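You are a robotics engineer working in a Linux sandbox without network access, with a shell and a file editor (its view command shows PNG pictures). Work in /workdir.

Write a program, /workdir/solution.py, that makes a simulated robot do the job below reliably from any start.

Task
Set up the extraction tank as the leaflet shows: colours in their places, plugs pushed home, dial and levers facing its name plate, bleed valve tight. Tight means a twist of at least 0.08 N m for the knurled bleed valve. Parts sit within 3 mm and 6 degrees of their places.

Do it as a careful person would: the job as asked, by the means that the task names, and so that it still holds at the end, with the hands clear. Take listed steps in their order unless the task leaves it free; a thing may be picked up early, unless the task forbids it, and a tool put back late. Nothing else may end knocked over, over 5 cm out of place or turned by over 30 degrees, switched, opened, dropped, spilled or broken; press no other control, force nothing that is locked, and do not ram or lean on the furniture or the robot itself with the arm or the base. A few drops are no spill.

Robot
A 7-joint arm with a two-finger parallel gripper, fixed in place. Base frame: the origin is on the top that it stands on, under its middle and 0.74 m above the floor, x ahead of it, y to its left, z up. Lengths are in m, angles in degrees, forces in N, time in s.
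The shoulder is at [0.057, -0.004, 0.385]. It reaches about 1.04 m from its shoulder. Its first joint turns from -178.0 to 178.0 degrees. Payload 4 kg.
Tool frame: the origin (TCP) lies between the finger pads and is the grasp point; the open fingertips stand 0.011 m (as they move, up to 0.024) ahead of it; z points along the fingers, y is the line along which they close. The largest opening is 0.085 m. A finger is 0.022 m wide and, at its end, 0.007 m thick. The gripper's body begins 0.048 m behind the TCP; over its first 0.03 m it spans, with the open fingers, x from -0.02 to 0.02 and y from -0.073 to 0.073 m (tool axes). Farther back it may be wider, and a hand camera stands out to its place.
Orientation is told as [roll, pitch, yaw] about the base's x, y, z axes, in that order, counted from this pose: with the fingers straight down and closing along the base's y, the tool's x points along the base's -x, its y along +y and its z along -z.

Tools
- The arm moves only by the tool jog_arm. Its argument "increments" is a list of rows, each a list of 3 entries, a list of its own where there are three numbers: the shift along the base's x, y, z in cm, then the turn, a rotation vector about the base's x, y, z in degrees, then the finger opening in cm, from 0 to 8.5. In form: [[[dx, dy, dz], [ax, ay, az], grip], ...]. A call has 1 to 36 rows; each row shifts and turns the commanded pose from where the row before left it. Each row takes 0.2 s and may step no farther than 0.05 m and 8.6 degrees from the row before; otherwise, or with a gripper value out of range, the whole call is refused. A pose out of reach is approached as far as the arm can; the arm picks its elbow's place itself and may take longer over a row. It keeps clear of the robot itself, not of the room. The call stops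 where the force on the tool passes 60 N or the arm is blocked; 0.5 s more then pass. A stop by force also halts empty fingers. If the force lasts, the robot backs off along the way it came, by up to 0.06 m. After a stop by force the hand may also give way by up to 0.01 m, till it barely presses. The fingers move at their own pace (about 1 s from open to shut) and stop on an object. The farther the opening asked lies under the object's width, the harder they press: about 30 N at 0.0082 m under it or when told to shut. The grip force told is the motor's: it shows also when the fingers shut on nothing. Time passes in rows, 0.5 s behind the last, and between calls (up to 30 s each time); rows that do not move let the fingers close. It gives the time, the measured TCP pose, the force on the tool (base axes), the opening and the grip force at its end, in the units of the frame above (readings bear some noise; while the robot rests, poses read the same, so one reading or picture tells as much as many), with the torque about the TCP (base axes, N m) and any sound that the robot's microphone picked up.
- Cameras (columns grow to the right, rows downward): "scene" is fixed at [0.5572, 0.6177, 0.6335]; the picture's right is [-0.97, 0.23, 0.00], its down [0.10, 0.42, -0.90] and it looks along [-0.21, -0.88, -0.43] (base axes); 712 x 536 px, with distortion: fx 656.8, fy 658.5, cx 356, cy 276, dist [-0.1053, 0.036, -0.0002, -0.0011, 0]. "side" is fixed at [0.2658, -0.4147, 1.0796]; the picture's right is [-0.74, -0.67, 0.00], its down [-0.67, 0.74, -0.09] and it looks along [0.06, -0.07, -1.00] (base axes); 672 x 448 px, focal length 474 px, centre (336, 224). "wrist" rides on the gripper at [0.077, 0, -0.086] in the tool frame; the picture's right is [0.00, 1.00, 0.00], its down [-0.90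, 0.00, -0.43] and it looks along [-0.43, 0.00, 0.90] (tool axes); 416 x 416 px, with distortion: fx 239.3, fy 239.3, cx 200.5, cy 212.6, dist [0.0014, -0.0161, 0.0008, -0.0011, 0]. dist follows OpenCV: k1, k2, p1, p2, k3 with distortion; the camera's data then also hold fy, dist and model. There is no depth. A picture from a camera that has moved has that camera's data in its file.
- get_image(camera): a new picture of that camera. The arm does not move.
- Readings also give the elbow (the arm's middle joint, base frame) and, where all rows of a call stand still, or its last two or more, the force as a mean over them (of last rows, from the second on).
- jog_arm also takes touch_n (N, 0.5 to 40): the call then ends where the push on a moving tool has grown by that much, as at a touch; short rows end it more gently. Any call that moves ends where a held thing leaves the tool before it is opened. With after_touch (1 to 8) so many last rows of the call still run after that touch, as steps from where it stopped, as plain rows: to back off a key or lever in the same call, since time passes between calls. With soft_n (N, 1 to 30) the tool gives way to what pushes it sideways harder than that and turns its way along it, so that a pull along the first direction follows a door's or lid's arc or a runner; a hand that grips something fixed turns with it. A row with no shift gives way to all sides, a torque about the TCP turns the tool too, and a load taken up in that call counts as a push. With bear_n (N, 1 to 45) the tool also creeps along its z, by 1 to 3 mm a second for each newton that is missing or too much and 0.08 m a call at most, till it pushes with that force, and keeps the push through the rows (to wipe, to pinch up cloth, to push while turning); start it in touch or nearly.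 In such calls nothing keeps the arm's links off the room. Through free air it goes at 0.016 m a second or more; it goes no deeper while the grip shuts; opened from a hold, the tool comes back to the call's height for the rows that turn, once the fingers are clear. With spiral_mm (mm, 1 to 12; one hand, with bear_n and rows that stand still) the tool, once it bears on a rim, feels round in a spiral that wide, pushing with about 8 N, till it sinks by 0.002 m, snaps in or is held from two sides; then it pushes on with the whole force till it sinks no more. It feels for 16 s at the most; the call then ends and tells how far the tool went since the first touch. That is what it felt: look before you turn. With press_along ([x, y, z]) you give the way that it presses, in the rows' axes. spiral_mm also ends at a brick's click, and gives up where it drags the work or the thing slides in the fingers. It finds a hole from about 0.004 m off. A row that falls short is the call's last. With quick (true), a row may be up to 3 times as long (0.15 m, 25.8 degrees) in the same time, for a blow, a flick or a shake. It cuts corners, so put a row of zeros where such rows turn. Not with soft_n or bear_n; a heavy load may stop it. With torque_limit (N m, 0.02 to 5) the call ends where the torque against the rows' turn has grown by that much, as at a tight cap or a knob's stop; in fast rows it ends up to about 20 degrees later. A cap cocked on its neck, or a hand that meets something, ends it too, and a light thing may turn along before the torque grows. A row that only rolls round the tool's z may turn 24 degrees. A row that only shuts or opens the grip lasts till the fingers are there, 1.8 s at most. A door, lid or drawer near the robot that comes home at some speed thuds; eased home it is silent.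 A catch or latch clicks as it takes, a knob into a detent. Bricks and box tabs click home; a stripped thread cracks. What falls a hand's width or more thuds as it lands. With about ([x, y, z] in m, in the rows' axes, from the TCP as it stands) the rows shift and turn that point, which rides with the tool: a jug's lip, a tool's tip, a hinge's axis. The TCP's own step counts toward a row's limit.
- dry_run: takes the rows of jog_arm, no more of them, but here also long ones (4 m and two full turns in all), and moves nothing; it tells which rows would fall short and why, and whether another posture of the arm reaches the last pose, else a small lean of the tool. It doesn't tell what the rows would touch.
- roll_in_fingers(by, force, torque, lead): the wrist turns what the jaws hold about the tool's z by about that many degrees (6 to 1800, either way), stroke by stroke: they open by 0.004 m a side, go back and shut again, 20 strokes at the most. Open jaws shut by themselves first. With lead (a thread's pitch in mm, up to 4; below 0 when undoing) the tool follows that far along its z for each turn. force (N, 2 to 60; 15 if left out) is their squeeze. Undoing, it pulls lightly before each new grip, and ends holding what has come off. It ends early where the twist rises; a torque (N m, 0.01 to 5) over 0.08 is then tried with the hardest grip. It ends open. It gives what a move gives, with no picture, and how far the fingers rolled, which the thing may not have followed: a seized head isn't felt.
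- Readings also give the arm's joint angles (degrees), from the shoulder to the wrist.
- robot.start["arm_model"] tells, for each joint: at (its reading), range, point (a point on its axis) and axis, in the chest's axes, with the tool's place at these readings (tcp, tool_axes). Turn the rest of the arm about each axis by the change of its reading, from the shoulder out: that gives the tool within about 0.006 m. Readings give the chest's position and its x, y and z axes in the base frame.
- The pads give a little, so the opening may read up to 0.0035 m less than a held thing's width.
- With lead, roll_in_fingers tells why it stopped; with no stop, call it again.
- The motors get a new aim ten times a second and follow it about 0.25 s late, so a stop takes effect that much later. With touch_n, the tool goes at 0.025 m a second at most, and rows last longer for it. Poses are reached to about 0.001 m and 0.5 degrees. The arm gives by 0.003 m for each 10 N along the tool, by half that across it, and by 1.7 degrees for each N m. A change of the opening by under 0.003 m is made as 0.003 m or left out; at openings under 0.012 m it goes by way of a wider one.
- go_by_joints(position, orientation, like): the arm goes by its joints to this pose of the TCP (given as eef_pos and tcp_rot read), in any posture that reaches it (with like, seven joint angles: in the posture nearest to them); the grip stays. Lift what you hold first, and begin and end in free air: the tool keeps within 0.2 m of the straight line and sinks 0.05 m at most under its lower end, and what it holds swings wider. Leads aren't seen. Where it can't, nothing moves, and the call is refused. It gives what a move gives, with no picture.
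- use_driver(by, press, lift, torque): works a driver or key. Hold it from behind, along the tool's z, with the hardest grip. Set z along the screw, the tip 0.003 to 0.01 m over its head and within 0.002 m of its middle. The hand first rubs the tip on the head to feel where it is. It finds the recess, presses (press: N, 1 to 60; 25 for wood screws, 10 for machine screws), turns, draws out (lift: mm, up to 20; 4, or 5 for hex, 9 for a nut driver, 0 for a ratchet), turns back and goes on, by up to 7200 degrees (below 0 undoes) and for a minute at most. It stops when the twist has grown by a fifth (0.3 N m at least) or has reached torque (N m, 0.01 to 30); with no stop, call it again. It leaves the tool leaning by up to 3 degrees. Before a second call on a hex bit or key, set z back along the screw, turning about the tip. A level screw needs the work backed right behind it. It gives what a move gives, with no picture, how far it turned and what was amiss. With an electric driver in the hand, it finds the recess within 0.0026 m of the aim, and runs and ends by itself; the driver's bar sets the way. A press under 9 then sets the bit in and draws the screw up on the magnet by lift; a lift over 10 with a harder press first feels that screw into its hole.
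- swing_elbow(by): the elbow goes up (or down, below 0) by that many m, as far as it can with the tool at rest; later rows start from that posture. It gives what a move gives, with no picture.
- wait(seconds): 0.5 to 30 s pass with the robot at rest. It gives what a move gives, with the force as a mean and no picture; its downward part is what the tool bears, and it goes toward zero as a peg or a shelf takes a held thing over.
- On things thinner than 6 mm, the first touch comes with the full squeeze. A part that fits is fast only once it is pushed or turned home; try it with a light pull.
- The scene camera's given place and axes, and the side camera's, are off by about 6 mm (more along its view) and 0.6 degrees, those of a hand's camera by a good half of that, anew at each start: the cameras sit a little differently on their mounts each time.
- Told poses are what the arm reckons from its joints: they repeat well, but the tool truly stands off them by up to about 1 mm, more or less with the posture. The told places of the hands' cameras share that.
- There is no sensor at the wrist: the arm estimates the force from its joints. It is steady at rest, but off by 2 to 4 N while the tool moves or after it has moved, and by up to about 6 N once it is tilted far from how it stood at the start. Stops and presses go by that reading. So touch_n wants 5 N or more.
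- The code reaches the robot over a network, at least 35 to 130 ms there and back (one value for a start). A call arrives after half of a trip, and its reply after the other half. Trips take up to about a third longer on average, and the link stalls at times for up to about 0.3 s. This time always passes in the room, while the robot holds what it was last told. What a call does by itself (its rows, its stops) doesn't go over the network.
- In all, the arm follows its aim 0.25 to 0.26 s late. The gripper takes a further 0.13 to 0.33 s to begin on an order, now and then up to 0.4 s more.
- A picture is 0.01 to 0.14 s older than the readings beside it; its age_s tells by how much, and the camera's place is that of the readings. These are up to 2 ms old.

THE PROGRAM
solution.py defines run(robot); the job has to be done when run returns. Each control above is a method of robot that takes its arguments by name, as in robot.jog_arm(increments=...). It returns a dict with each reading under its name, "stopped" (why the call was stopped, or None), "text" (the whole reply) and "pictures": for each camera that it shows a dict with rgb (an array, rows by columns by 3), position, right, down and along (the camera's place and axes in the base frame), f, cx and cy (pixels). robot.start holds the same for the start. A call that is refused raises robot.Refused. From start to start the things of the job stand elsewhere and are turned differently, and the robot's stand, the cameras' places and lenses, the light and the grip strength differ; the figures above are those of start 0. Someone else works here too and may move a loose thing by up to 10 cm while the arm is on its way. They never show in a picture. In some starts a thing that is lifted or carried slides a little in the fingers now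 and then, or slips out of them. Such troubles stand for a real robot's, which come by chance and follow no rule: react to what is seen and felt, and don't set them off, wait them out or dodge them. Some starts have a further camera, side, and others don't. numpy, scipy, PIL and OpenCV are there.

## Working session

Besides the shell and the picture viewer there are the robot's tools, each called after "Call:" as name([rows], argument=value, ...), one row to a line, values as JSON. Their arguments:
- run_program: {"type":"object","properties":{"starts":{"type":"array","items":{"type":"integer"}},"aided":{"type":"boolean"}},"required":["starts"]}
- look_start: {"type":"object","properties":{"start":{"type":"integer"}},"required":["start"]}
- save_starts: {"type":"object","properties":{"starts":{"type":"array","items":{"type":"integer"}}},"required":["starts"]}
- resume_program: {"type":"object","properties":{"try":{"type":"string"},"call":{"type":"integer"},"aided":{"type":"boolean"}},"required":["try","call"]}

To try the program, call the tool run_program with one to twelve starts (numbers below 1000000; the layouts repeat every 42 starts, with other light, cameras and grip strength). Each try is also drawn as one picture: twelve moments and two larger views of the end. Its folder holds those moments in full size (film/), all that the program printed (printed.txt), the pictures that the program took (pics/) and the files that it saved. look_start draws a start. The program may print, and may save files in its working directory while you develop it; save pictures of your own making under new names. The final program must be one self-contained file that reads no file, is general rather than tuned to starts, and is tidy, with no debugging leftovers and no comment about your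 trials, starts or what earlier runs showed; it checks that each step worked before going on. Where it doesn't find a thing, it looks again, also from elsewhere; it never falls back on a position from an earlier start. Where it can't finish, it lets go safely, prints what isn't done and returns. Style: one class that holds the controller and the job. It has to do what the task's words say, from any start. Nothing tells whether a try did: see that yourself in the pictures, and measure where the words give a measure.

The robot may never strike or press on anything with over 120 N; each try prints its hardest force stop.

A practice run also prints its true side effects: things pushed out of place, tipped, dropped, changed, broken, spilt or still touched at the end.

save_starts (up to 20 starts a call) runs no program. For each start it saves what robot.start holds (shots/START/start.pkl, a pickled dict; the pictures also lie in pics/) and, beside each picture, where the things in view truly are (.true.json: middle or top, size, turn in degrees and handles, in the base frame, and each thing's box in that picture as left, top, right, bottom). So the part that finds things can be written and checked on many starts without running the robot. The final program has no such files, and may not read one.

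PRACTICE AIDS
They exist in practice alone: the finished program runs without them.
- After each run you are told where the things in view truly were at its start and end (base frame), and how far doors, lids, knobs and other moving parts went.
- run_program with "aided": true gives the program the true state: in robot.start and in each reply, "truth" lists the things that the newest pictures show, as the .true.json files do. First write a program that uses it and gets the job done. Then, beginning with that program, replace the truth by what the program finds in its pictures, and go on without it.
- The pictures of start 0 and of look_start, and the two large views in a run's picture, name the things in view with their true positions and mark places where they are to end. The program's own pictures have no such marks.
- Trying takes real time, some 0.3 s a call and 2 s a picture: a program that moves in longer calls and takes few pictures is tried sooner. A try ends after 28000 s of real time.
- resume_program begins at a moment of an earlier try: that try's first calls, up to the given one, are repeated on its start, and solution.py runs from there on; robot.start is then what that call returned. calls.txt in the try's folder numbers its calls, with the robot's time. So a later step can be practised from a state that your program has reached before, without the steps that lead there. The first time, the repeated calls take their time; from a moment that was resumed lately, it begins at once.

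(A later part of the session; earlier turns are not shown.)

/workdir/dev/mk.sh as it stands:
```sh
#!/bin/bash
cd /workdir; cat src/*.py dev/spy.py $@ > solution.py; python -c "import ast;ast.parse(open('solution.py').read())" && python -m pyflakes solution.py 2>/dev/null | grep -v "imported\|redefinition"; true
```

```bash
cd /workdir; wc -l src/*.py dev/*.py dev/mk.sh; cat src/a_geom.py src/a_shape.py
```

```text
   105 src/a_geom.py
   178 src/a_shape.py
    54 src/b_cam.py
   135 src/b_fit.py
   234 src/b_search.py
   130 src/c_kin.py
   119 src/c_parts.py
   141 src/c_plan.py
   130 src/d_motion.py
   205 src/e_see.py
   114 src/f_job.py
    41 dev/base.py
    45 dev/calib_small.py
    57 dev/collect.py
    67 dev/dims.py
    19 dev/dims2.py
    20 dev/dims3.py
    57 dev/explore.py
    23 dev/leaf.py
    61 dev/lib.py
    27 dev/models.py
    17 dev/mont.py
    14 dev/show.py
    79 dev/spy.py
    15 dev/survey.py
     6 dev/t1.py
    13 dev/t2.py
     9 dev/t3.py
    32 dev/t4.py
    13 dev/t_big.py
    14 dev/t_cal.py
    20 dev/t_he.py
    30 dev/t_moves.py
    11 dev/t_plate.py
    20 dev/t_reach.py
     7 dev/t_reach2.py
    18 dev/t_scene.py
    22 dev/t_small.py
     9 dev/truth.py
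     2 dev/mk.sh
  2313 total
"""Sets up the extraction tank as its leaflet shows.

Every part is found in the hand camera's pictures by fitting a model of it, is moved with a
grasp that is checked for reach and room, and is looked at again after each move.
Lengths are in metres and angles in degrees, except in the tables of shapes (millimetres).
"""
from functools import lru_cache
from types import SimpleNamespace

import cv2
import numpy as np
from scipy.spatial import ConvexHull
from scipy.spatial.transform import Rotation

MM = 0.001
EX, EY, EZ = np.eye(3)
DOWN = np.diag([-1.0, 1.0, -1.0])


# ---------------------------------------------------------------- frames

def unit(v):
    v = np.asarray(v, float)
    return v / np.maximum(np.linalg.norm(v, axis=-1, keepdims=True), 1e-12)


def turn(axis, degrees):
    """Rotation matrices about an axis, for one angle or many."""
    return Rotation.from_rotvec(unit(axis) * np.radians(degrees)[..., None]).as_matrix()


def rotvec(R):
    return Rotation.from_matrix(R).as_rotvec(degrees=True)


def frame(R=np.eye(3), p=(0, 0, 0)):
    R, p = np.asarray(R, float), np.asarray(p, float)
    T = np.zeros(np.broadcast_shapes(R.shape[:-2], p.shape[:-1]) + (4, 4))
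    T[..., :3, :3], T[..., :3, 3], T[..., 3, 3] = R, p, 1
    return T


def inverse(T):
    R = np.swapaxes(T[..., :3, :3], -1, -2)
    return frame(R, -(R @ T[..., :3, 3:])[..., 0])


def carry(T, points):
    """Points (n, 3) as seen from outside the frame or frames T."""
    return points @ np.swapaxes(T[..., :3, :3], -1, -2) + T[..., None, :3, 3]


def spot(T, point):
    return T[..., :3, :3] @ np.asarray(point, float) + T[..., :3, 3]


def shifted(T, by):
    return frame(T[..., :3, :3], T[..., :3, 3] + by)


def axes(z, x):
    """Rotation whose z is the given one and whose x is as near as can be to the given one."""
    z = unit(z)
    y = unit(np.cross(z, x))
    return np.stack([np.cross(y, z), y, np.broadcast_to(z, y.shape)], -1)


def between(a, b):
    """Angle between two directions."""
    return np.degrees(np.arccos(np.clip(np.sum(unit(a) * unit(b), -1), -1, 1)))


def heading(v):
    return np.degrees(np.arctan2(v[..., 1], v[..., 0]))


def wrap(angle):
    return (angle + 180) % 360 - 180


def swing(a, b):
    """Rotation vector of the shortest turn from direction a to direction b."""
    return unit(np.cross(a, b)) * between(a, b)[..., None]


def from_rotvec(v):
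    return Rotation.from_rotvec(v, degrees=True).as_matrix()


def gap(A, B):
    """Distance and angle between two frames."""
    return (np.linalg.norm(A[:3, 3] - B[:3, 3]),
            np.linalg.norm(rotvec(A[:3, :3] @ B[:3, :3].T)))


def lean_and_yaw(R):
    """A tool orientation as a lean from straight down (rotation vector) and a yaw."""
    lean = swing(-EZ, R[..., :, 2])
    upright = from_rotvec(-lean) @ R
    return lean, heading(-upright[..., :, 0])


def tool_rotation(lean, yaw):
    return from_rotvec(lean) @ turn(EZ, yaw) @ DOWN


# ---------------------------------------------------------------- shapes (mm)

def box_lines(b):
    x0, x1, y0, y1, z0, z1 = b
    ring = [(x0, y0), (x1, y0), (x1, y1), (x0, y1)]
    lines = [((*ring[k], z), (*ring[k - 1], z)) for z in (z1, z0) for k in range(4)]
    return lines + [((*c, z0), (*c, z1)) for c in ring]


def across(axis):
    a = unit(np.cross(axis, EX if abs(axis[0]) < 0.9 else EY))
    return a, np.cross(axis, a)


def stations(a, b, pitch):
    a, b = np.asarray(a, float), np.asarray(b, float)
    n = max(1, round(np.linalg.norm(b - a) / pitch))
    return a + (np.arange(n)[:, None] + 0.5) / n * (b - a)


def field(xs, ys, zs):
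    return np.stack(np.meshgrid(xs, ys, zs), -1).reshape(-1, 3)


def post(r, z0, z1, colour=None, x=0, y=0):
    return (x, y, z0), (x, y, z1), r, colour


def rim_lines(x, y, z):
    return box_lines((-x, x, -y, y, z, z))[:4]


def skin_of(boxes, rods, pitch):
    """Patches of the coloured surfaces: rows of place, outward normal times area, and colour."""
    patches = []
    for *box, colour in boxes:
        low, high = np.reshape(box, (3, 2)).T
        for k in range(3):
            i, j = (k + 1) % 3, (k + 2) % 3
            us, vs = (stations([low[m]], [high[m]], pitch)[:, 0] for m in (i, j))
            area = (high - low)[i] * (high - low)[j] / len(us) / len(vs)
            patches += [(np.roll([level, u, v], k), sign * area * np.eye(3)[k], colour)
                        for level, sign in ((low[k], -1), (high[k], 1)) for u in us for v in vs]
    for a, b, r, colour in rods:
        axis, centres = unit(np.subtract(b, a)), stations(a, b, pitch)
        angles = stations([0], [2 * np.pi], min(pitch / r, 1.0))
        outward = np.cos(angles) * across(axis)[0] + np.sin(angles) * across(axis)[1]
        area = 2 * np.pi * r * np.linalg.norm(np.subtract(b, a)) / len(centres) / len(angles)
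        patches += [(c + r * n, area * n, colour) for c in centres for n in outward]
        patches += [(end + 0.7 * r * n, sign * np.pi * r * r / len(angles) * axis, colour)
                    for end, sign in ((a, -1), (b, 1)) for n in outward]
    return patches


def shape(boxes=(), rods=(), holes=(), lines=(), glass=(), patches=(), pitch=1.5, **facts):
    """A body made of coloured boxes and rods, with holes (x, y, floor, top, radius), lines and patches."""
    body = SimpleNamespace(
        boxes=np.array([b[:6] for b in boxes], float).reshape(-1, 3, 2) * MM,
        glass=np.array(glass, float).reshape(-1, 3, 2) * MM,
        holes=np.array(holes, float).reshape(-1, 5) * MM,
        rods=[(np.array(a) * MM, np.array(b) * MM, r * MM) for a, b, r, _ in rods], pitch=pitch * MM, **facts)
    rings = [(np.array([x, y, top]), EZ, r) for x, y, _, top, r in holes]
    rings += [(np.array(end), unit(np.subtract(b, a)), r) for a, b, r, _ in rods for end in (a, b)]
    points, tangents = [], []
    for a, b in list(lines) + [line for box in boxes for line in box_lines(box[:6])]:
        points.append(stations(a, b, pitch))
        tangents.append(np.tile(unit(np.subtract(b, a)), (len(points[-1]), 1)))
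    for centre, axis, r in rings:
        angle = stations([0], [2 * np.pi], min(pitch, 2.0) / r)
        a, b = across(axis)
        points.append(centre + r * (np.cos(angle) * a + np.sin(angle) * b))
        tangents.append(np.cos(angle) * b - np.sin(angle) * a)
    body.points, body.tangents = np.concatenate(points) * MM, np.concatenate(tangents)
    body.middle = (body.points.min(0) + body.points.max(0)) / 2
    body.size = np.linalg.norm(body.points - body.middle, axis=1).max()
    extent = np.concatenate([body.points, *np.swapaxes(body.glass, 1, 2)])
    body.corners = field(*zip(extent.min(0), extent.max(0)))
    skin = [p for p in skin_of(boxes, rods, max(6, body.size / MM / 5))
            if p[2] and distance_to(body, (p[0] + 0.2 * unit(p[1])) * MM) > 0] + list(patches)
    body.paint = SimpleNamespace(points=np.array([p[0] for p in skin]) * MM, normals=np.array([p[1] for p in skin]),
                                 colours=np.array([p[2] for p in skin]))
    return body


def make_thing(body, T, name=None):
    """A body at a pose; in_hand is its pose in the tool's frame while it is held."""
    return SimpleNamespace(body=body, T=T, name=name, in_hand=None, merit=0)


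def middle_of(thing):
    return spot(thing.T, thing.body.middle)


def stands(thing):
    return thing.T[2, 2] > 0.85


def blocked(body, points, eye, skin=0.3 * MM):
    """Which points the body hides from the eye (all in the body's frame)."""
    d = eye - points
    d = np.where(np.abs(d) < 1e-9, 1e-9, d)
    hit = np.zeros(len(points), bool)
    for box in body.boxes:
        t0, t1 = (box[:, 0] + skin - points) / d, (box[:, 1] - skin - points) / d
        hit |= np.maximum(np.minimum(t0, t1).max(1), 0) < np.minimum(np.maximum(t0, t1).min(1), 1)
    for a, b, r in body.rods:
        axis, length = unit(b - a), np.linalg.norm(b - a)
        h, dh = (points - a) @ axis, d @ axis + 1e-12
        o, e = points - a - h[:, None] * axis, d - dh[:, None] * axis
        A, B = np.sum(e * e, 1) + 1e-12, np.sum(o * e, 1)
        disc = B * B - A * (np.sum(o * o, 1) - (r - skin) ** 2)
        root = np.sqrt(np.maximum(disc, 0))
        t0, t1 = (skin - h) / dh, (length - skin - h) / dh
        enter = np.maximum(np.maximum((-B - root) / A, np.minimum(t0, t1)), 0)
        hit |= (disc > 0) & (enter < np.minimum(np.minimum((root - B) / A, np.maximum(t0, t1)), 1))
    return hit


def outline(body, eye):
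    """Points and tangents of all edges of the body, with the flanks of its rods as seen from the eye."""
    points, tangents = [body.points], [body.tangents]
    for a, b, r in body.rods:
        axis = unit(b - a)
        out = eye - a - ((eye - a) @ axis) * axis
        c = min(r / (np.linalg.norm(out) + 1e-9), 1)
        line = stations(a, b, min(body.pitch, 1.5 * MM))
        for sign in (-1, 1):
            points.append(line + r * (c * unit(out) + sign * np.sqrt(1 - c * c) * np.cross(axis, unit(out))))
            tangents.append(np.tile(axis, (len(line), 1)))
    return np.concatenate(points), np.concatenate(tangents)


def distance_to(body, points, hollow=False):
    """Signed distance of points (..., 3) from the body, in its frame; its holes count if it is hollow."""
    best = np.full(points.shape[:-1], 1.0)
    for box in [*body.boxes, *body.glass]:
        q = np.abs(points - box.mean(1)) - (box[:, 1] - box[:, 0]) / 2
        best = np.minimum(best, np.linalg.norm(np.maximum(q, 0), axis=-1) + np.minimum(q.max(-1), 0))
    for a, b, r in body.rods:
        axis, o = unit(b - a), points - (a + b) / 2
        h = o @ axis
        dr = np.sqrt(np.maximum(np.sum(o * o, -1) - h * h, 0)) - r
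        dh = np.abs(h) - np.linalg.norm(b - a) / 2
        best = np.minimum(best, np.hypot(np.maximum(dr, 0), np.maximum(dh, 0)) + np.minimum(np.maximum(dr, dh), 0))
    for x, y, floor, _, r in body.holes if hollow else ():
        best = np.maximum(best, np.minimum(r - np.hypot(points[..., 0] - x, points[..., 1] - y), points[..., 2] - floor))
    return best


def finger_reach(width):
    """How far the fingertips stand ahead of the TCP at an opening."""
    return np.sqrt(0.0575 ** 2 - (width / 2 - 0.0055) ** 2) - 0.033


def hand_blocks(width):
    """The hand at an opening, as eight-cornered blocks in the tool's frame."""
    w, tip = width / MM / 2, finger_reach(width) / MM
    knee = (min(w + 50, 73), -64 - 0.5 * max(w - 15, 0))
    side_views = [
        (11, [(w, tip), (w + 7, tip), (w + 7.5, tip - 7), (w, tip - 7)]),
        (11.5, [(w, tip - 7), (w + 11.5, tip - 9), (w + 13, tip - 35), (w, tip - 35)]),
        (14, [(w + 0.5, tip - 35), (w + 15, tip - 35), (w + 32, tip - 47), (w + 1, tip - 52)]),
        (8, [(w + 18, tip - 52), (w + 32, tip - 47), knee, (knee[0] - 18, knee[1])]),
        (19.5, [(w + 1, tip - 42), (w + 14, tip - 42), (21, -78), (6, -78)]),
        (15, [(30, -76), knee, (knee[0] - 5, knee[1] - 20), (30, -96)])]
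    blocks = [[(x, s * y, z) for x in (-half, half) for y, z in quad]
              for half, quad in side_views for s in (-1, 1)]
    profiles = [
        (23, [(-15, -48), (15, -48), (15, -75), (-15, -75)]),
        (38, [(-20, -72), (20, -72), (38, -100), (-38, -100)]),
        (19, [(-55, -79), (-28, -79), (-28, -126), (-55, -126)]),
        (23, [(62, -97), (89, -82), (102, -106), (74, -124)]),
        (12, [(36, -116), (66, -102), (74, -118), (36, -134)]),
        (46, [(36, -124), (80, -124), (80, -178), (36, -178)])]
    blocks += [[(x, y, z) for y in (-half, half) for x, z in quad] for half, quad in profiles]
    return np.array(blocks) * MM
```

```bash
cd /workdir; cat src/b_cam.py src/b_fit.py
```

```text
# ---------------------------------------------------------------- pictures

CAMERA = frame(axes([-0.4301, 0, 0.9027], EY), [0.077, 0, -0.087])
HUES = {"red": (-8, 20, 0.33), "orange": (-55, 16, 0.42), "yellow": (-87, 15, 0.4),
        "blue": (140, 16, 0.52), "teal": (180, 14, 0.36)}


def lens_of(picture):
    return SimpleNamespace(
        f=np.array([picture["f"], picture.get("fy", picture["f"])], float),
        centre=np.array([picture["cx"], picture["cy"]], float) - 0.5,
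        dist=np.array(picture.get("dist", np.zeros(5)), float),
        size=np.array(picture["rgb"].shape[1::-1]))


def told_camera(picture):
    R = axes(picture["along"], picture["right"])
    return frame(R, picture["position"])


def to_pixels(lens, local):
    """Pixels of points given in the camera's frame; points out of its cone land far outside."""
    z = np.maximum(local[..., 2], 1e-4)
    x, y = local[..., 0] / z, local[..., 1] / z
    r2 = np.minimum(x * x + y * y, 2.0)
    k1, k2, p1, p2, k3 = lens.dist
    gain = 1 + r2 * (k1 + r2 * (k2 + r2 * k3))
    xy, near = x * y, r2 < 2.0
    u = x * gain + near * (2 * p1 * xy + p2 * (r2 + 2 * x * x))
    v = y * gain + near * (p1 * (r2 + 2 * y * y) + 2 * p2 * xy)
    return np.stack([u, v], -1) * lens.f + lens.centre


def project(view, points):
    return to_pixels(view.lens, (points - view.T[:3, 3]) @ view.T[:3, :3])


def rays(view, pixels):
    K = np.diag([*view.lens.f, 1.0])
    K[:2, 2] = view.lens.centre
    flat = cv2.undistortPoints(np.asarray(pixels, float).reshape(-1, 1, 2), K, view.lens.dist)[:, 0]
    return unit(np.c_[flat, np.ones(len(flat))]) @ view.T[:3, :3].T


def sample(image, pixels):
    """Bilinear values of an image at pixels (..., 2); zero outside."""
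    flat = np.clip(pixels, -9, 9999).reshape(-1, 2).astype(np.float32)
    grid = np.concatenate([flat, np.zeros((-len(flat) % 1024, 2), np.float32)]).reshape(-1, 1024, 2)
    if not len(flat):
        return np.zeros(pixels.shape[:-1] + image.shape[2:], image.dtype)
    values = cv2.remap(image, grid, None, cv2.INTER_LINEAR)
    return values.reshape((-1,) + image.shape[2:])[:len(flat)].reshape(pixels.shape[:-1] + image.shape[2:])


# ---------------------------------------------------------------- fitting shapes to pictures

def hand_mask(lens, mount, width):
    """Pixels that the hand leaves free."""
    free = np.ones(lens.size[::-1], np.uint8)
    for block in hand_blocks(width)[:14]:
        local = carry(inverse(mount), block)
        local[:, 2] = np.maximum(local[:, 2], 0.02)
        corners = np.clip(local[:, :2] / local[:, 2:] * lens.f + lens.centre, -3000, 3000)
        cv2.fillConvexPoly(free, cv2.convexHull(corners.round().astype(np.int32)), 0)
    free[0] = free[int(0.83 * len(free)):] = free[:, [0, -1]] = 0
    return cv2.erode(free, np.ones((7, 7), np.uint8))


def make_view(picture, tool, mount, width):
    lens = lens_of(picture)
    return SimpleNamespace(lens=lens, tool=tool, T=tool @ mount, width=width, free=hand_mask(lens, mount, width),
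                           image=cv2.GaussianBlur(picture["rgb"].astype(np.float32), (0, 0), 0.5))


def visible(view, thing, others, points):
    """Which points (in the thing's frame) the view shows."""
    eye, world = view.T[:3, 3], carry(thing.T, points)
    local = (world - eye) @ view.T[:3, :3]
    seen = (local[:, 2] > 0.03) & (sample(view.free, to_pixels(view.lens, local)) > 0) & (world[:, 2] > -3 * MM)
    sight = unit(middle_of(thing) - eye)
    for other in [thing, *others]:
        off = np.cross(middle_of(other) - eye, sight)
        if seen.any() and off @ off < (other.body.size + 1.3 * thing.body.size) ** 2:
            back = inverse(other.T)
            seen[seen] = ~blocked(other.body, carry(back, world[seen]), spot(back, eye))
    return seen


def hidden_share(thing, others, eye):
    """The share of a thing that others hide from an eye."""
    points = carry(thing.T, thing.body.points[::12])
    hidden = np.zeros(len(points), bool)
    for other in others:
        if np.linalg.norm(middle_of(other) - middle_of(thing)) < other.body.size + 0.08:
            hidden |= blocked(other.body, carry(inverse(other.T), points), spot(inverse(other.T), eye))
    return hidden.mean()


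def nearest_edges(view, world, tangents, reach):
    """Searches across projected edges for the picture's own: offsets, normals and strengths."""
    uv = project(view, world)
    t = project(view, world + tangents * MM) - uv
    foreshortened = np.linalg.norm(t, axis=1) / (view.lens.f[0] * MM / np.linalg.norm(world - view.T[:3, 3], axis=1))
    t = unit(t)
    n = t[:, ::-1] * [-1, 1]
    s = np.arange(-reach - 1.5, reach + 1.6, 0.5)
    line = uv[:, None] + s[:, None] * n[:, None]
    profile = sum(sample(view.image, line + k * t[:, None]) for k in (-0.8, 0, 0.8)) / 3
    step = profile[:, 3:] - profile[:, :-3]
    grey = step.mean(2)
    slope = np.sqrt(grey ** 2 + 4 * np.mean((step - grey[..., None]) ** 2, 2))
    slope /= profile.mean((1, 2))[:, None] + 25
    s = (np.arange(slope.shape[1]) * 0.5 - reach - 0.75)[1:-1]
    left, mid, right = slope[:, :-2], slope[:, 1:-1], slope[:, 2:]
    merit = np.minimum(mid, 0.35) ** 0.7 * np.exp(-(s / reach) ** 2) * ((mid >= left) & (mid > right))
    merit *= sample(view.free, line[:, 3:3 + len(s)]) > 0
    i, k = np.arange(len(uv)), merit.argmax(1)
    curve = np.minimum(left[i, k] - 2 * mid[i, k] + right[i, k], -1e-6)
    offset = s[k] + np.clip(0.25 * (left[i, k] - right[i, k]) / curve, -0.25, 0.25)
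    strength = np.clip((mid[i, k] - 0.025) / 0.1, 0, 1) * (merit[i, k] > 0)
    return offset, n, strength, np.clip(foreshortened, 0, 1)


def edge_rows(view, thing, others, reach):
    """Edge offsets of a thing in one view, and how they change with its pose and the camera's."""
    points, tangents = outline(thing.body, spot(inverse(thing.T), view.T[:3, 3]))
    seen = visible(view, thing, others, points)
    world = carry(thing.T, points[seen])
    offset, n, strength, share = nearest_edges(view, world, tangents[seen] @ thing.T[:3, :3].T, reach)
    local = (world - view.T[:3, 3]) @ view.T[:3, :3]
    m = np.c_[n, -np.sum(n * local[:, :2], 1) / local[:, 2]] * view.lens.f[0] / local[:, 2:]
    outer = m @ view.T[:3, :3].T
    return SimpleNamespace(offset=offset, strength=strength, share=share, seen=seen, normal=outer,
                           by_pose=np.c_[outer, np.cross(world - thing.T[:3, 3], outer)],
                           by_camera=-np.c_[m, np.cross(local, m)])


def trust(rows, reach):
    return rows.strength * rows.share / (1 + (rows.offset / (0.25 * reach + 0.15)) ** 2)


def nudged(T, step):
    return frame(Rotation.from_rotvec(step[3:]).as_matrix() @ T[:3, :3], T[:3, 3] + step[:3])


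def fit(thing, views, others, slack, reaches=(5, 4, 3, 2, 2, 1.5), basis=np.eye(3), anchor=None):
    """Moves a thing onto its edges in the views.

    slack gives how far it may stray from the anchor: three shifts (mm) and three turns (degrees)
    along the columns of basis.
    """
    anchor = thing.T if anchor is None else anchor
    B = np.kron(np.eye(2), basis)
    prior = B @ np.diag(1 / (np.array(slack) * ([MM] * 3 + [np.pi / 180] * 3)) ** 2) @ B.T
    for reach in reaches:
        rows = [edge_rows(view, thing, others, reach) for view in views]
        J, r = np.concatenate([q.by_pose for q in rows]), np.concatenate([q.offset for q in rows])
        w = np.concatenate([trust(q, reach) for q in rows]) / (0.4 * reach) ** 2
        strayed = np.r_[thing.T[:3, 3] - anchor[:3, 3], np.radians(rotvec(thing.T[:3, :3] @ anchor[:3, :3].T))]
        thing.T = nudged(thing.T, np.linalg.solve(J.T @ (J * w[:, None]) + prior, J.T @ (w * r) - prior @ strayed))


def support(thing, views, others):
    """The share of a thing's visible edges that the pictures confirm."""
    rows = [edge_rows(view, thing, others, 2) for view in views]
    found = sum(np.sum(q.share * q.strength * np.exp(-(q.offset / 0.9) ** 2)) for q in rows)
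    return found / (sum(q.share.sum() for q in rows) + 10)


def calibrate(views, thing, mount):
    """How the camera sits on the hand, from views of a thing that stands still on the table."""
    degree, start = np.pi / 180, thing.T
    spread = np.r_[[4 * MM] * 3, [0.6 * degree] * 3, [20 * MM] * 2, 0.1 * MM, [0.03 * degree] * 2, 5 * degree,
                   ([0.5 * MM] * 3 + [0.05 * degree] * 3) * len(views)]
    x = np.zeros(len(spread))
    for reach in (10, 8, 6, 5, 4, 3, 2, 2, 1.5):
        H, g = np.diag(spread ** -2), -x * spread ** -2
        for k, view in enumerate(views):
            own = np.arange(6) + 12 + 6 * k
            view.T = view.tool @ mount @ nudged(np.eye(4), x[:6] + x[own])
            rows = edge_rows(view, thing, [], reach)
            J, used = np.c_[rows.by_camera, rows.by_pose, rows.by_camera], np.r_[np.arange(12), own]
            weighted = J.T * trust(rows, reach) / (0.4 * reach) ** 2
            H[np.ix_(used, used)] += weighted @ J
            g[used] += weighted @ rows.offset
        x += np.linalg.solve(H, g)
        thing.T = nudged(start, x[6:12])
    return mount @ nudged(np.eye(4), x[:6])
```

```bash
cd /workdir; cat src/b_search.py src/c_kin.py
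```

```text
# ---------------------------------------------------------------- finding things by their colours

def ramp(value, soft):
    return np.clip(0.5 + value / (2 * soft), 0, 1)


def tints(image):
    logs = np.log(image.astype(np.float32) + 4)
    return logs[..., [0, 2]] - logs[..., 1:2]


def colour_cast(views):
    """The camera's tint, taken from the green table top."""
    found = np.concatenate([tints(v.image)[(v.free > 0) & (np.abs(v.image.max(2) - 138) < 108)] for v in views])
    green = -found.sum(1)
    low, high = np.percentile(green, [60, 90])
    return np.median(found[(green > low) & (green < high)], 0) + np.float32([0.2, 0.12])


def colour_maps(view, cast):
    """For each colour's name, how much each pixel looks like it (0 to 1)."""
    u, v = np.moveaxis(tints(view.image) - cast, -1, 0)
    hue, depth = np.degrees(np.arctan2(v, u)), np.hypot(u, v)
    maps = {name: ramp(half - np.abs(wrap(hue - at)), 4) * ramp(depth - least, 0.3 * least)
            for name, (at, half, least) in HUES.items()}
    maps["table"] = ramp(-u - v - 0.17, 0.05) * ramp(0.5 - depth, 0.05) * ramp(-v + 0.01, 0.03)
    maps["grey"] = ramp(0.17 - np.abs(u + v), 0.05) * ramp(0.36 - depth, 0.06)
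    maps["tinted"] = ramp(depth - 0.17, 0.05)
    bright = view.image.mean(2)
    around = cv2.medianBlur(np.where(view.free > 0, bright, np.median(bright)).astype(np.uint8), 71)
    light = np.log((bright + 8) / (around + 8.0))
    maps["white"] = maps["grey"] * ramp(light + 0.12, 0.3) * ramp(0.3 - (v - u), 0.15)
    maps["black"] = ramp(-light - 0.3, 0.25) * ramp(0.4 - depth, 0.1) * ramp(0.3 - np.abs(u + v), 0.1)
    return {name: m.astype(np.float32) for name, m in maps.items()}


def table_heading(picture):
    """The direction from the robot in which the fixed camera sees most of the green top."""
    steps = np.arange(-0.85, 0.85, 0.01)
    places = field(steps, steps, 0)
    rgb = sample(picture["rgb"], project(SimpleNamespace(lens=lens_of(picture), T=told_camera(picture)), places))
    seen = (np.abs(np.linalg.norm(places, axis=1) - 0.6) < 0.25) & rgb.any(1)
    green = -tints(rgb[seen]).sum(1)
    return heading(places[seen][green > 0.65 * np.percentile(green, 92)].mean(0))


def table_top(views):
    """The green top: its outline (rows of inward normal and offset) and how much of it is bare round each place."""
    steps = np.arange(-1.2, 1.2, 0.005)
    places = np.stack(np.meshgrid(steps, steps, [0.0]), -1)[:, :, 0]
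    green = sum(sample(v.maps["table"] * v.free, project(v, places)) for v in views)
    green = green > 0.6 * sum(sample(v.free, project(v, places)) for v in views) + 0.05
    green = cv2.morphologyEx(green.astype(np.uint8), cv2.MORPH_OPEN, np.ones((5, 5), np.uint8))
    _, labels, stats, _ = cv2.connectedComponentsWithStats(cv2.dilate(green, np.ones((9, 9), np.uint8)))
    green = (green > 0) & (labels == 1 + stats[1:, cv2.CC_STAT_AREA].argmax())
    return SimpleNamespace(edges=-ConvexHull(places[green][:, :2]).equations,
                           bare=0.005 * cv2.distanceTransform(green.astype(np.uint8), cv2.DIST_L2, 5))


def bare_round(top, points):
    return sample(top.bare, (points[..., :2] + 1.2) / 0.005)


def inset(top, points):
    """How far points lie inside the table's outline."""
    return np.min(points[..., :2] @ top.edges[:, :2].T + top.edges[:, 2], -1)


def pinhole(view, local):
    return local[..., :2] / np.maximum(local[..., 2:], 0.02) * np.float32(view.lens.f) + np.float32(view.lens.centre)


def likeness(body, poses, views):
    """How well the body's colours agree with the views at each of many poses (0 to 1)."""
    paint, scores, areas = body.paint, [], []
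    for name in np.unique(paint.colours):
        points, normals = (a[paint.colours == name].astype(np.float32) for a in (paint.points, paint.normals))
        areas.append(np.linalg.norm(normals, axis=1).sum())
        agreed, seen = 0, 0.1 * areas[-1]
        for view in views:
            T = (inverse(view.T) @ poses).astype(np.float32)
            local = carry(T, points)
            pixels = pinhole(view, local)
            facing = np.einsum("nij,nij->ni", normals @ np.swapaxes(T[:, :3, :3], 1, 2), local)
            weight = np.maximum(-facing / np.maximum(local[..., 2], 0.02), 0) * sample(view.free, pixels)
            agreed += np.sum(weight * sample(view.maps[name], pixels), 1)
            seen += weight.sum(1)
        scores.append(agreed / seen)
    return np.exp(np.average(np.log(np.array(scores) + 0.15), 0, np.array(areas) ** 0.25)) - 0.15


def spread_out(places, scores, apart, most):
    """Indices of the best places that keep apart from each other."""
    chosen, open_ = [], np.ones(len(scores), bool)
    while open_.any() and len(chosen) < most:
        chosen.append(np.where(open_, scores, -np.inf).argmax())
        open_ &= np.linalg.norm(places - places[chosen[-1]], axis=1) > apart
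    return np.array(chosen, int)


def sightings(body, views, others, centre, radius, top):
    """Points round a centre at which the views agree on the body's telling colour."""
    name, _, spacing = body.mark
    steps = np.arange(-radius, radius, 0.6 * spacing * MM)
    places = np.stack(np.meshgrid(centre[0] + steps, centre[1] + steps, centre[2] + np.array(body.heights) * MM), -1).reshape(-1, 3)
    places = places[(np.linalg.norm(places[:, :2] - centre[:2], axis=1) < radius) & (inset(top, places) > -0.7 * body.size)]
    places = places.astype(np.float32)
    votes, seen = 0, 0.4
    for view in views:
        blur = 0.4 * spacing * MM * view.lens.f[0] / np.linalg.norm(view.T[:3, 3] - centre)
        pixels = pinhole(view, carry(inverse(view.T).astype(np.float32), places))
        votes += sample(cv2.GaussianBlur(view.maps[name] * view.free, (0, 0), blur), pixels)
        seen += sample(view.free, pixels)
    votes = votes / seen
    places, votes = places[votes > 0.04].astype(float), votes[votes > 0.04]
    for other in others:
        votes *= distance_to(other.body, carry(inverse(other.T), places)) > 0
    strong = votes > 0.25 * votes.max(initial=0)
    return places[strong][spread_out(places[strong], votes[strong], spacing * MM, 14000 // len(body.rests))]


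def landmarks(body, poses):
    """Points by which two poses of a body are told apart, as one row for each pose."""
    offsets = np.array([-EZ, EZ] if body.round else [-EZ, EZ, EY]) * body.size * 0.7
    return carry(poses, body.middle + offsets).reshape(len(poses), -1)


def climb(body, poses, views, shift, twist, chance, steps=8):
    """Improves the likeness of each pose by ever smaller random changes."""
    for scale in np.geomspace(1, 0.15, steps):
        jitter = chance.normal(size=(len(poses), 20, 6)) * scale * np.r_[shift, twist]
        jitter[:, 0] = 0
        R = from_rotvec(jitter[..., 3:].reshape(-1, 3)).reshape(len(poses), -1, 3, 3) @ poses[:, None, :3, :3]
        pivot = spot(poses, np.array(body.mark[1]) * MM)[:, None] + jitter[..., :3] * MM
        trials = frame(R, pivot - R @ (np.array(body.mark[1]) * MM))
        scores = likeness(body, trials.reshape(-1, 4, 4), views).reshape(len(poses), -1)
        poses = trials[np.arange(len(poses)), scores.argmax(1)]
    return poses, scores.max(1)


def merit(thing, views, others):
    """How well edges and colours agree with a thing, less what it floats or sinks into others."""
    score = support(thing, views, others) + 0.6 * likeness(thing.body, thing.T[None], views)[0]
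    if thing.in_hand is not None or not thing.body.small:
        return score
    points = carry(thing.T, thing.body.points[::3])
    rest = min([points[:, 2].min()] + [distance_to(o.body, carry(inverse(o.T), points), True).min() for o in others])
    return score - 0.04 * np.clip(abs(rest) / MM - 2, 0, 8)


def hop(thing, views, others, slack, chance, tries):
    """Fits a thing again from poses near the best so far, so as not to rest on a wrong edge."""
    best, most = thing.T, merit(thing, views, others)
    for _ in range(tries):
        step = chance.normal(size=6) * slack * np.r_[[0.5 * MM] * 3, [0.3 * np.pi / 180] * 3]
        thing.T = nudged(shifted(best, spot(best, thing.body.middle) - best[:3, 3]), step) @ frame(p=-thing.body.middle)
        fit(thing, views, others, slack, (4, 3, 2, 2))
        score = merit(thing, views, others)
        if score > most:
            best, most = thing.T, score
    thing.T = best
    return most


def holes_for(thing, radius):
    """Poses in a thing's frame at which a foot of a radius would stand in one of its holes."""
    return [frame(p=[x, y, floor]) for x, y, floor, _, r in thing.body.holes if -0.2 * MM < r - radius < 1.5 * MM]


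def overlaps(thing, other):
    """Whether two small parts claim the same room."""
    core = np.concatenate([stations(a, b, 3 * MM) for a, b, _ in thing.body.rods])
    return np.mean(distance_to(other.body, carry(inverse(other.T) @ thing.T, core)) < -2 * MM) > 0.25


def without(view, things):
    """The view with the small parts among the things blanked out."""
    free = view.free.copy()
    for thing in things:
        if thing.body.small:
            pixels = np.clip(project(view, carry(thing.T, thing.body.points)), -999, 999)
            cv2.fillConvexPoly(free, cv2.convexHull(pixels.round().astype(np.int32)), 0)
    return SimpleNamespace(**{**vars(view), "free": cv2.erode(free, np.ones((3, 3), np.uint8))})


def candidates(body, views, others, centre, radius, top, chance):
    """Things that might be the body somewhere round a centre, each with its merit, the best first."""
    rest = [without(view, others) for view in views]
    places = sightings(body, rest, others, centre, radius, top)
    mark, slack, apart = np.array(body.mark[1]) * MM, np.array(body.slack), 2.2 * body.mark[2] * MM
    poses = frame(body.rests, places[:, None] - body.rests @ mark).reshape(-1, 4, 4)
    poses = poses[carry(poses, body.points[::10])[..., 2].min(1) > -8 * MM]
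    sites = []
    if len(poses):
        scores, marks = likeness(body, poses, rest), spot(poses, mark)
        for k in spread_out(marks, scores, apart, 10):
            near = np.flatnonzero(np.linalg.norm(marks - marks[k], axis=1) <= apart)
            near = near[spread_out(landmarks(body, poses[near]), scores[near], 0.6 * body.size, 5)]
            sites.append(climb(body, poses[near], rest, 0.6 * slack[:3], 0.7 * slack[3:], chance))
    for hole in [o.T @ h for o in others if body.small and stands(o) for h in holes_for(o, body.foot)]:
        poses = hole @ frame(turn(EZ, np.arange(0, 360, 360 if body.round else 15)))
        scores = likeness(body, poses, rest)
        if np.linalg.norm(hole[:2, 3] - centre[:2]) < radius and scores.max() > 0.1:
            sites.append((poses[scores > 0.85 * scores.max()], scores[scores > 0.85 * scores.max()]))
    found, best = [], max([scores.max() for _, scores in sites], default=0)
    for poses, scores in sites:
        for T in poses[spread_out(landmarks(body, poses), scores, 0.4 * body.size, 4 if scores.max() > 0.6 * best else 1)]:
            found.append(make_thing(body, T))
            fit(found[-1], views, others, slack, (5, 3, 2, 2))
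            found[-1].merit = merit(found[-1], views, others)
    found.sort(key=lambda thing: -thing.merit)
    for thing in found[:3]:
        thing.merit = hop(thing, views, others, slack, chance, 6)
    small = [other for other in others if other.body.small and body.small]
    return sorted([t for t in found if not any(overlaps(t, other) for other in small)], key=lambda t: -t.merit)


def plate_side(tank, views):
    """How much more the tank's -y wall than its +y wall shows a dark blue plate."""
    contrast = 0
    for view in views:
        for side in (-1, 1):
            if abs(spot(inverse(tank.T), view.T[:3, 3])[1] - side * 0.05) < 0.08:
                continue
            shades = []
            for xs in (np.arange(-40, 41, 4), np.r_[-70:-50:3, 52:72:3]):
                pixels = project(view, carry(tank.T, field(xs, side * 50.5, [14, 16, 18]) * MM))
                rgb = sample(view.image, pixels)[sample(view.free, pixels) > 0] + 4
                shades += [np.median(np.log(rgb[:, 2] / rgb[:, 0]) - 0.5 * np.log(rgb[:, 0]))] if len(rgb) > 9 else []
            if len(shades) == 2:
                contrast -= side * (shades[0] - shades[1])
    return contrast

# ---------------------------------------------------------------- the arm

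def measure_arm(start):
    """Shoulder position, link lengths and joint ranges from the robot's own model."""
    model = start["arm_model"]
    points, directions = np.array(model["point"]), np.array(model["axis"])
    along = lambda a, b, k: abs((np.asarray(a) - b) @ directions[k])
    shoulder = np.array([points[0, 0], points[0, 1], points[1, 2]])
    return SimpleNamespace(
        shoulder=np.array(start["chest position"]) + shoulder @ np.array(start["chest axes"]),
        upper=along(points[3], points[1], 2), fore=along(points[5], points[3], 4),
        hand=along(model["tcp"], points[5], 6), range=np.array(model["range"]))


def forward(arm, q):
    """Elbow, wrist and tool pose for joint angles (n, 7)."""
    R = turn(EZ, q[:, 0]) @ turn(EY, q[:, 1])
    elbow = arm.shoulder + arm.upper * R[:, :, 2]
    R = R @ turn(-EZ, q[:, 2]) @ turn(EY, q[:, 3])
    wrist = elbow + arm.fore * R[:, :, 2]
    R = R @ turn(-EZ, q[:, 4]) @ turn(EY, q[:, 5]) @ turn(-EZ, q[:, 6] + 180)
    return elbow, wrist, frame(R, wrist + arm.hand * R[:, :, 2])


def stretch(arm, T):
    """Distance from shoulder to wrist at tool poses."""
    return np.linalg.norm(T[..., :3, 3] - arm.hand * T[..., :3, 2] - arm.shoulder, axis=-1)


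def in_reach(arm, T):
    d = stretch(arm, T)
    return (d > 0.26) & (d < arm.upper + arm.fore - 0.008)


def pulled_in(arm, T):
    """The pose, drawn toward the shoulder if it is out of reach."""
    out = T[:3, 3] - arm.hand * T[:3, 2] - arm.shoulder
    return shifted(T, -unit(out) * max(np.linalg.norm(out) - (arm.upper + arm.fore - 0.012), 0))


def straight_legs(arm, start, end):
    """Stops between two postures, so close that the tool keeps near the straight line between them."""
    path = forward(arm, np.linspace(start, end, 9))[2][:, :3, 3]
    bulge = np.linalg.norm(path - np.linspace(path[0], path[-1], 9), axis=1).max()
    if bulge < 0.15 and path[:, 2].min() > min(path[0, 2], path[-1, 2]) - 0.035:
        return [end]
    middle = (start + end) / 2
    return straight_legs(arm, start, middle) + straight_legs(arm, middle, end)


def postures(arm, T, swings):
    """Joint angles (2 * len(swings), 7) that reach a pose with the elbow swung so far from the top."""
    wrist = T[:3, 3] - arm.hand * T[:3, 2]
    d = np.clip(np.linalg.norm(wrist - arm.shoulder), 0.15, arm.upper + arm.fore - 1e-4)
    u = unit(wrist - arm.shoulder)
    side = unit(np.cross(EZ, u))
    a = np.radians(np.asarray(swings, float))[:, None]
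    up = np.cos(a) * np.cross(u, side) + np.sin(a) * side
    foot = (arm.upper ** 2 - arm.fore ** 2 + d ** 2) / (2 * d)
    elbow = arm.shoulder + u * foot + up * np.sqrt(max(arm.upper ** 2 - foot ** 2, 0))
    hinge, upper, fore = np.cross(up, u), unit(elbow - arm.shoulder), unit(wrist - elbow)

    def ball(R, sign):
        """The three angles of a z-y-z joint."""
        first = np.degrees(np.arctan2(sign * R[:, 1, 2], sign * R[:, 0, 2]))
        both = np.degrees(np.arctan2(R[:, 1, 0] - R[:, 0, 1], R[:, 0, 0] + R[:, 1, 1]))
        return first, sign * np.degrees(np.arccos(np.clip(R[:, 2, 2], -1, 1))), wrap(both - first)

    q1, q2, q3 = ball(axes(upper, np.cross(hinge, upper)), np.where(upper[:, :2] @ u[:2] < 0, -1, 1))
    W = np.swapaxes(axes(fore, np.cross(hinge, fore)), 1, 2) @ T[:3, :3] @ turn(EZ, 180)
    found = []
    for sign in (1, -1):
        q5, q6, q7 = ball(W, sign)
        found.append(np.stack([q1, q2, -q3, between(upper, fore), -q5, q6, -q7], 1))
    return np.concatenate(found)


@lru_cache(None)
def hand_balls(width):
    """Points on the hand's surface and balls along its neck: rows of x, y, z, radius."""
    balls = [[0, 0, z, 0.04] for z in np.arange(-0.12, -0.24, -0.02)]
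    for k, block in enumerate(hand_blocks(width)):
        pitch = 0.006 if k < 4 else 0.012
        quads = block.reshape(2, 4, 3)[:, [0, 1, 3, 2]].reshape(2, 2, 2, 3)
        sizes = [np.linalg.norm(np.diff(quads, axis=a), axis=-1).max() for a in range(3)]
        weights = [np.linspace([1, 0], [0, 1], int(np.ceil(s / pitch)) + 1) for s in sizes]
        grid = np.einsum("ai,bj,ck,ijkd->abcd", *weights, quads)
        skin = np.ones(grid.shape[:3], bool)
        skin[1:-1, 1:-1, 1:-1] = False
        balls += [[*p, 0] for p in grid[skin]]
    return np.array(balls)


def body_balls(body):
    """Balls and points that stand for a carried body: rows of x, y, z, radius."""
    points = body.points[::max(1, len(body.points) // 150)]
    return np.c_[points, np.zeros(len(points))]


def arm_balls(arm, q):
    """Balls (n, m, 4) along the links for joint angles (n, 7)."""
    elbow, wrist, tool = forward(arm, q)
    links = [(arm.shoulder + 0 * elbow, elbow, 0.058), (elbow, wrist, 0.055),
             (wrist, spot(tool, [0, 0, -0.24]), 0.052)]
    return np.stack([np.c_[a + s * (b - a), np.full(len(q), r)]
                     for a, b, r in links for s in np.linspace(0.1, 1, 7)], 1)


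def clearance(balls, things, table=True):
    """Least distance between each group of balls (n, m, 4) and the things or the table, up to 3 cm."""
    flat = balls.reshape(-1, 4)
    bottoms = flat[:, 2] - flat[:, 3]
    least = np.minimum(bottoms, 0.03) if table else np.full(len(flat), 0.03)
    for thing in things:
        corners = carry(thing.T, thing.body.corners)
        low, high = corners.min(0) - 0.03, corners.max(0) + 0.03
        near = np.flatnonzero(bottoms < high[2])
        for k in (0, 1):
            near = near[np.abs(flat[near, k] - (low[k] + high[k]) / 2) < (high[k] - low[k]) / 2 + flat[near, 3]]
        if len(near):
            d = distance_to(thing.body, carry(inverse(thing.T), flat[near, :3])) - flat[near, 3]
            least[near] = np.minimum(least[near], d)
    return least.reshape(balls.shape[:-1]).min(-1)


def placed(balls, T):
    """Balls (m, 4) carried by frames (n, 4, 4)."""
    return np.concatenate([carry(T, balls[:, :3]), np.broadcast_to(balls[:, 3:], (len(T), len(balls), 1))], -1)
```

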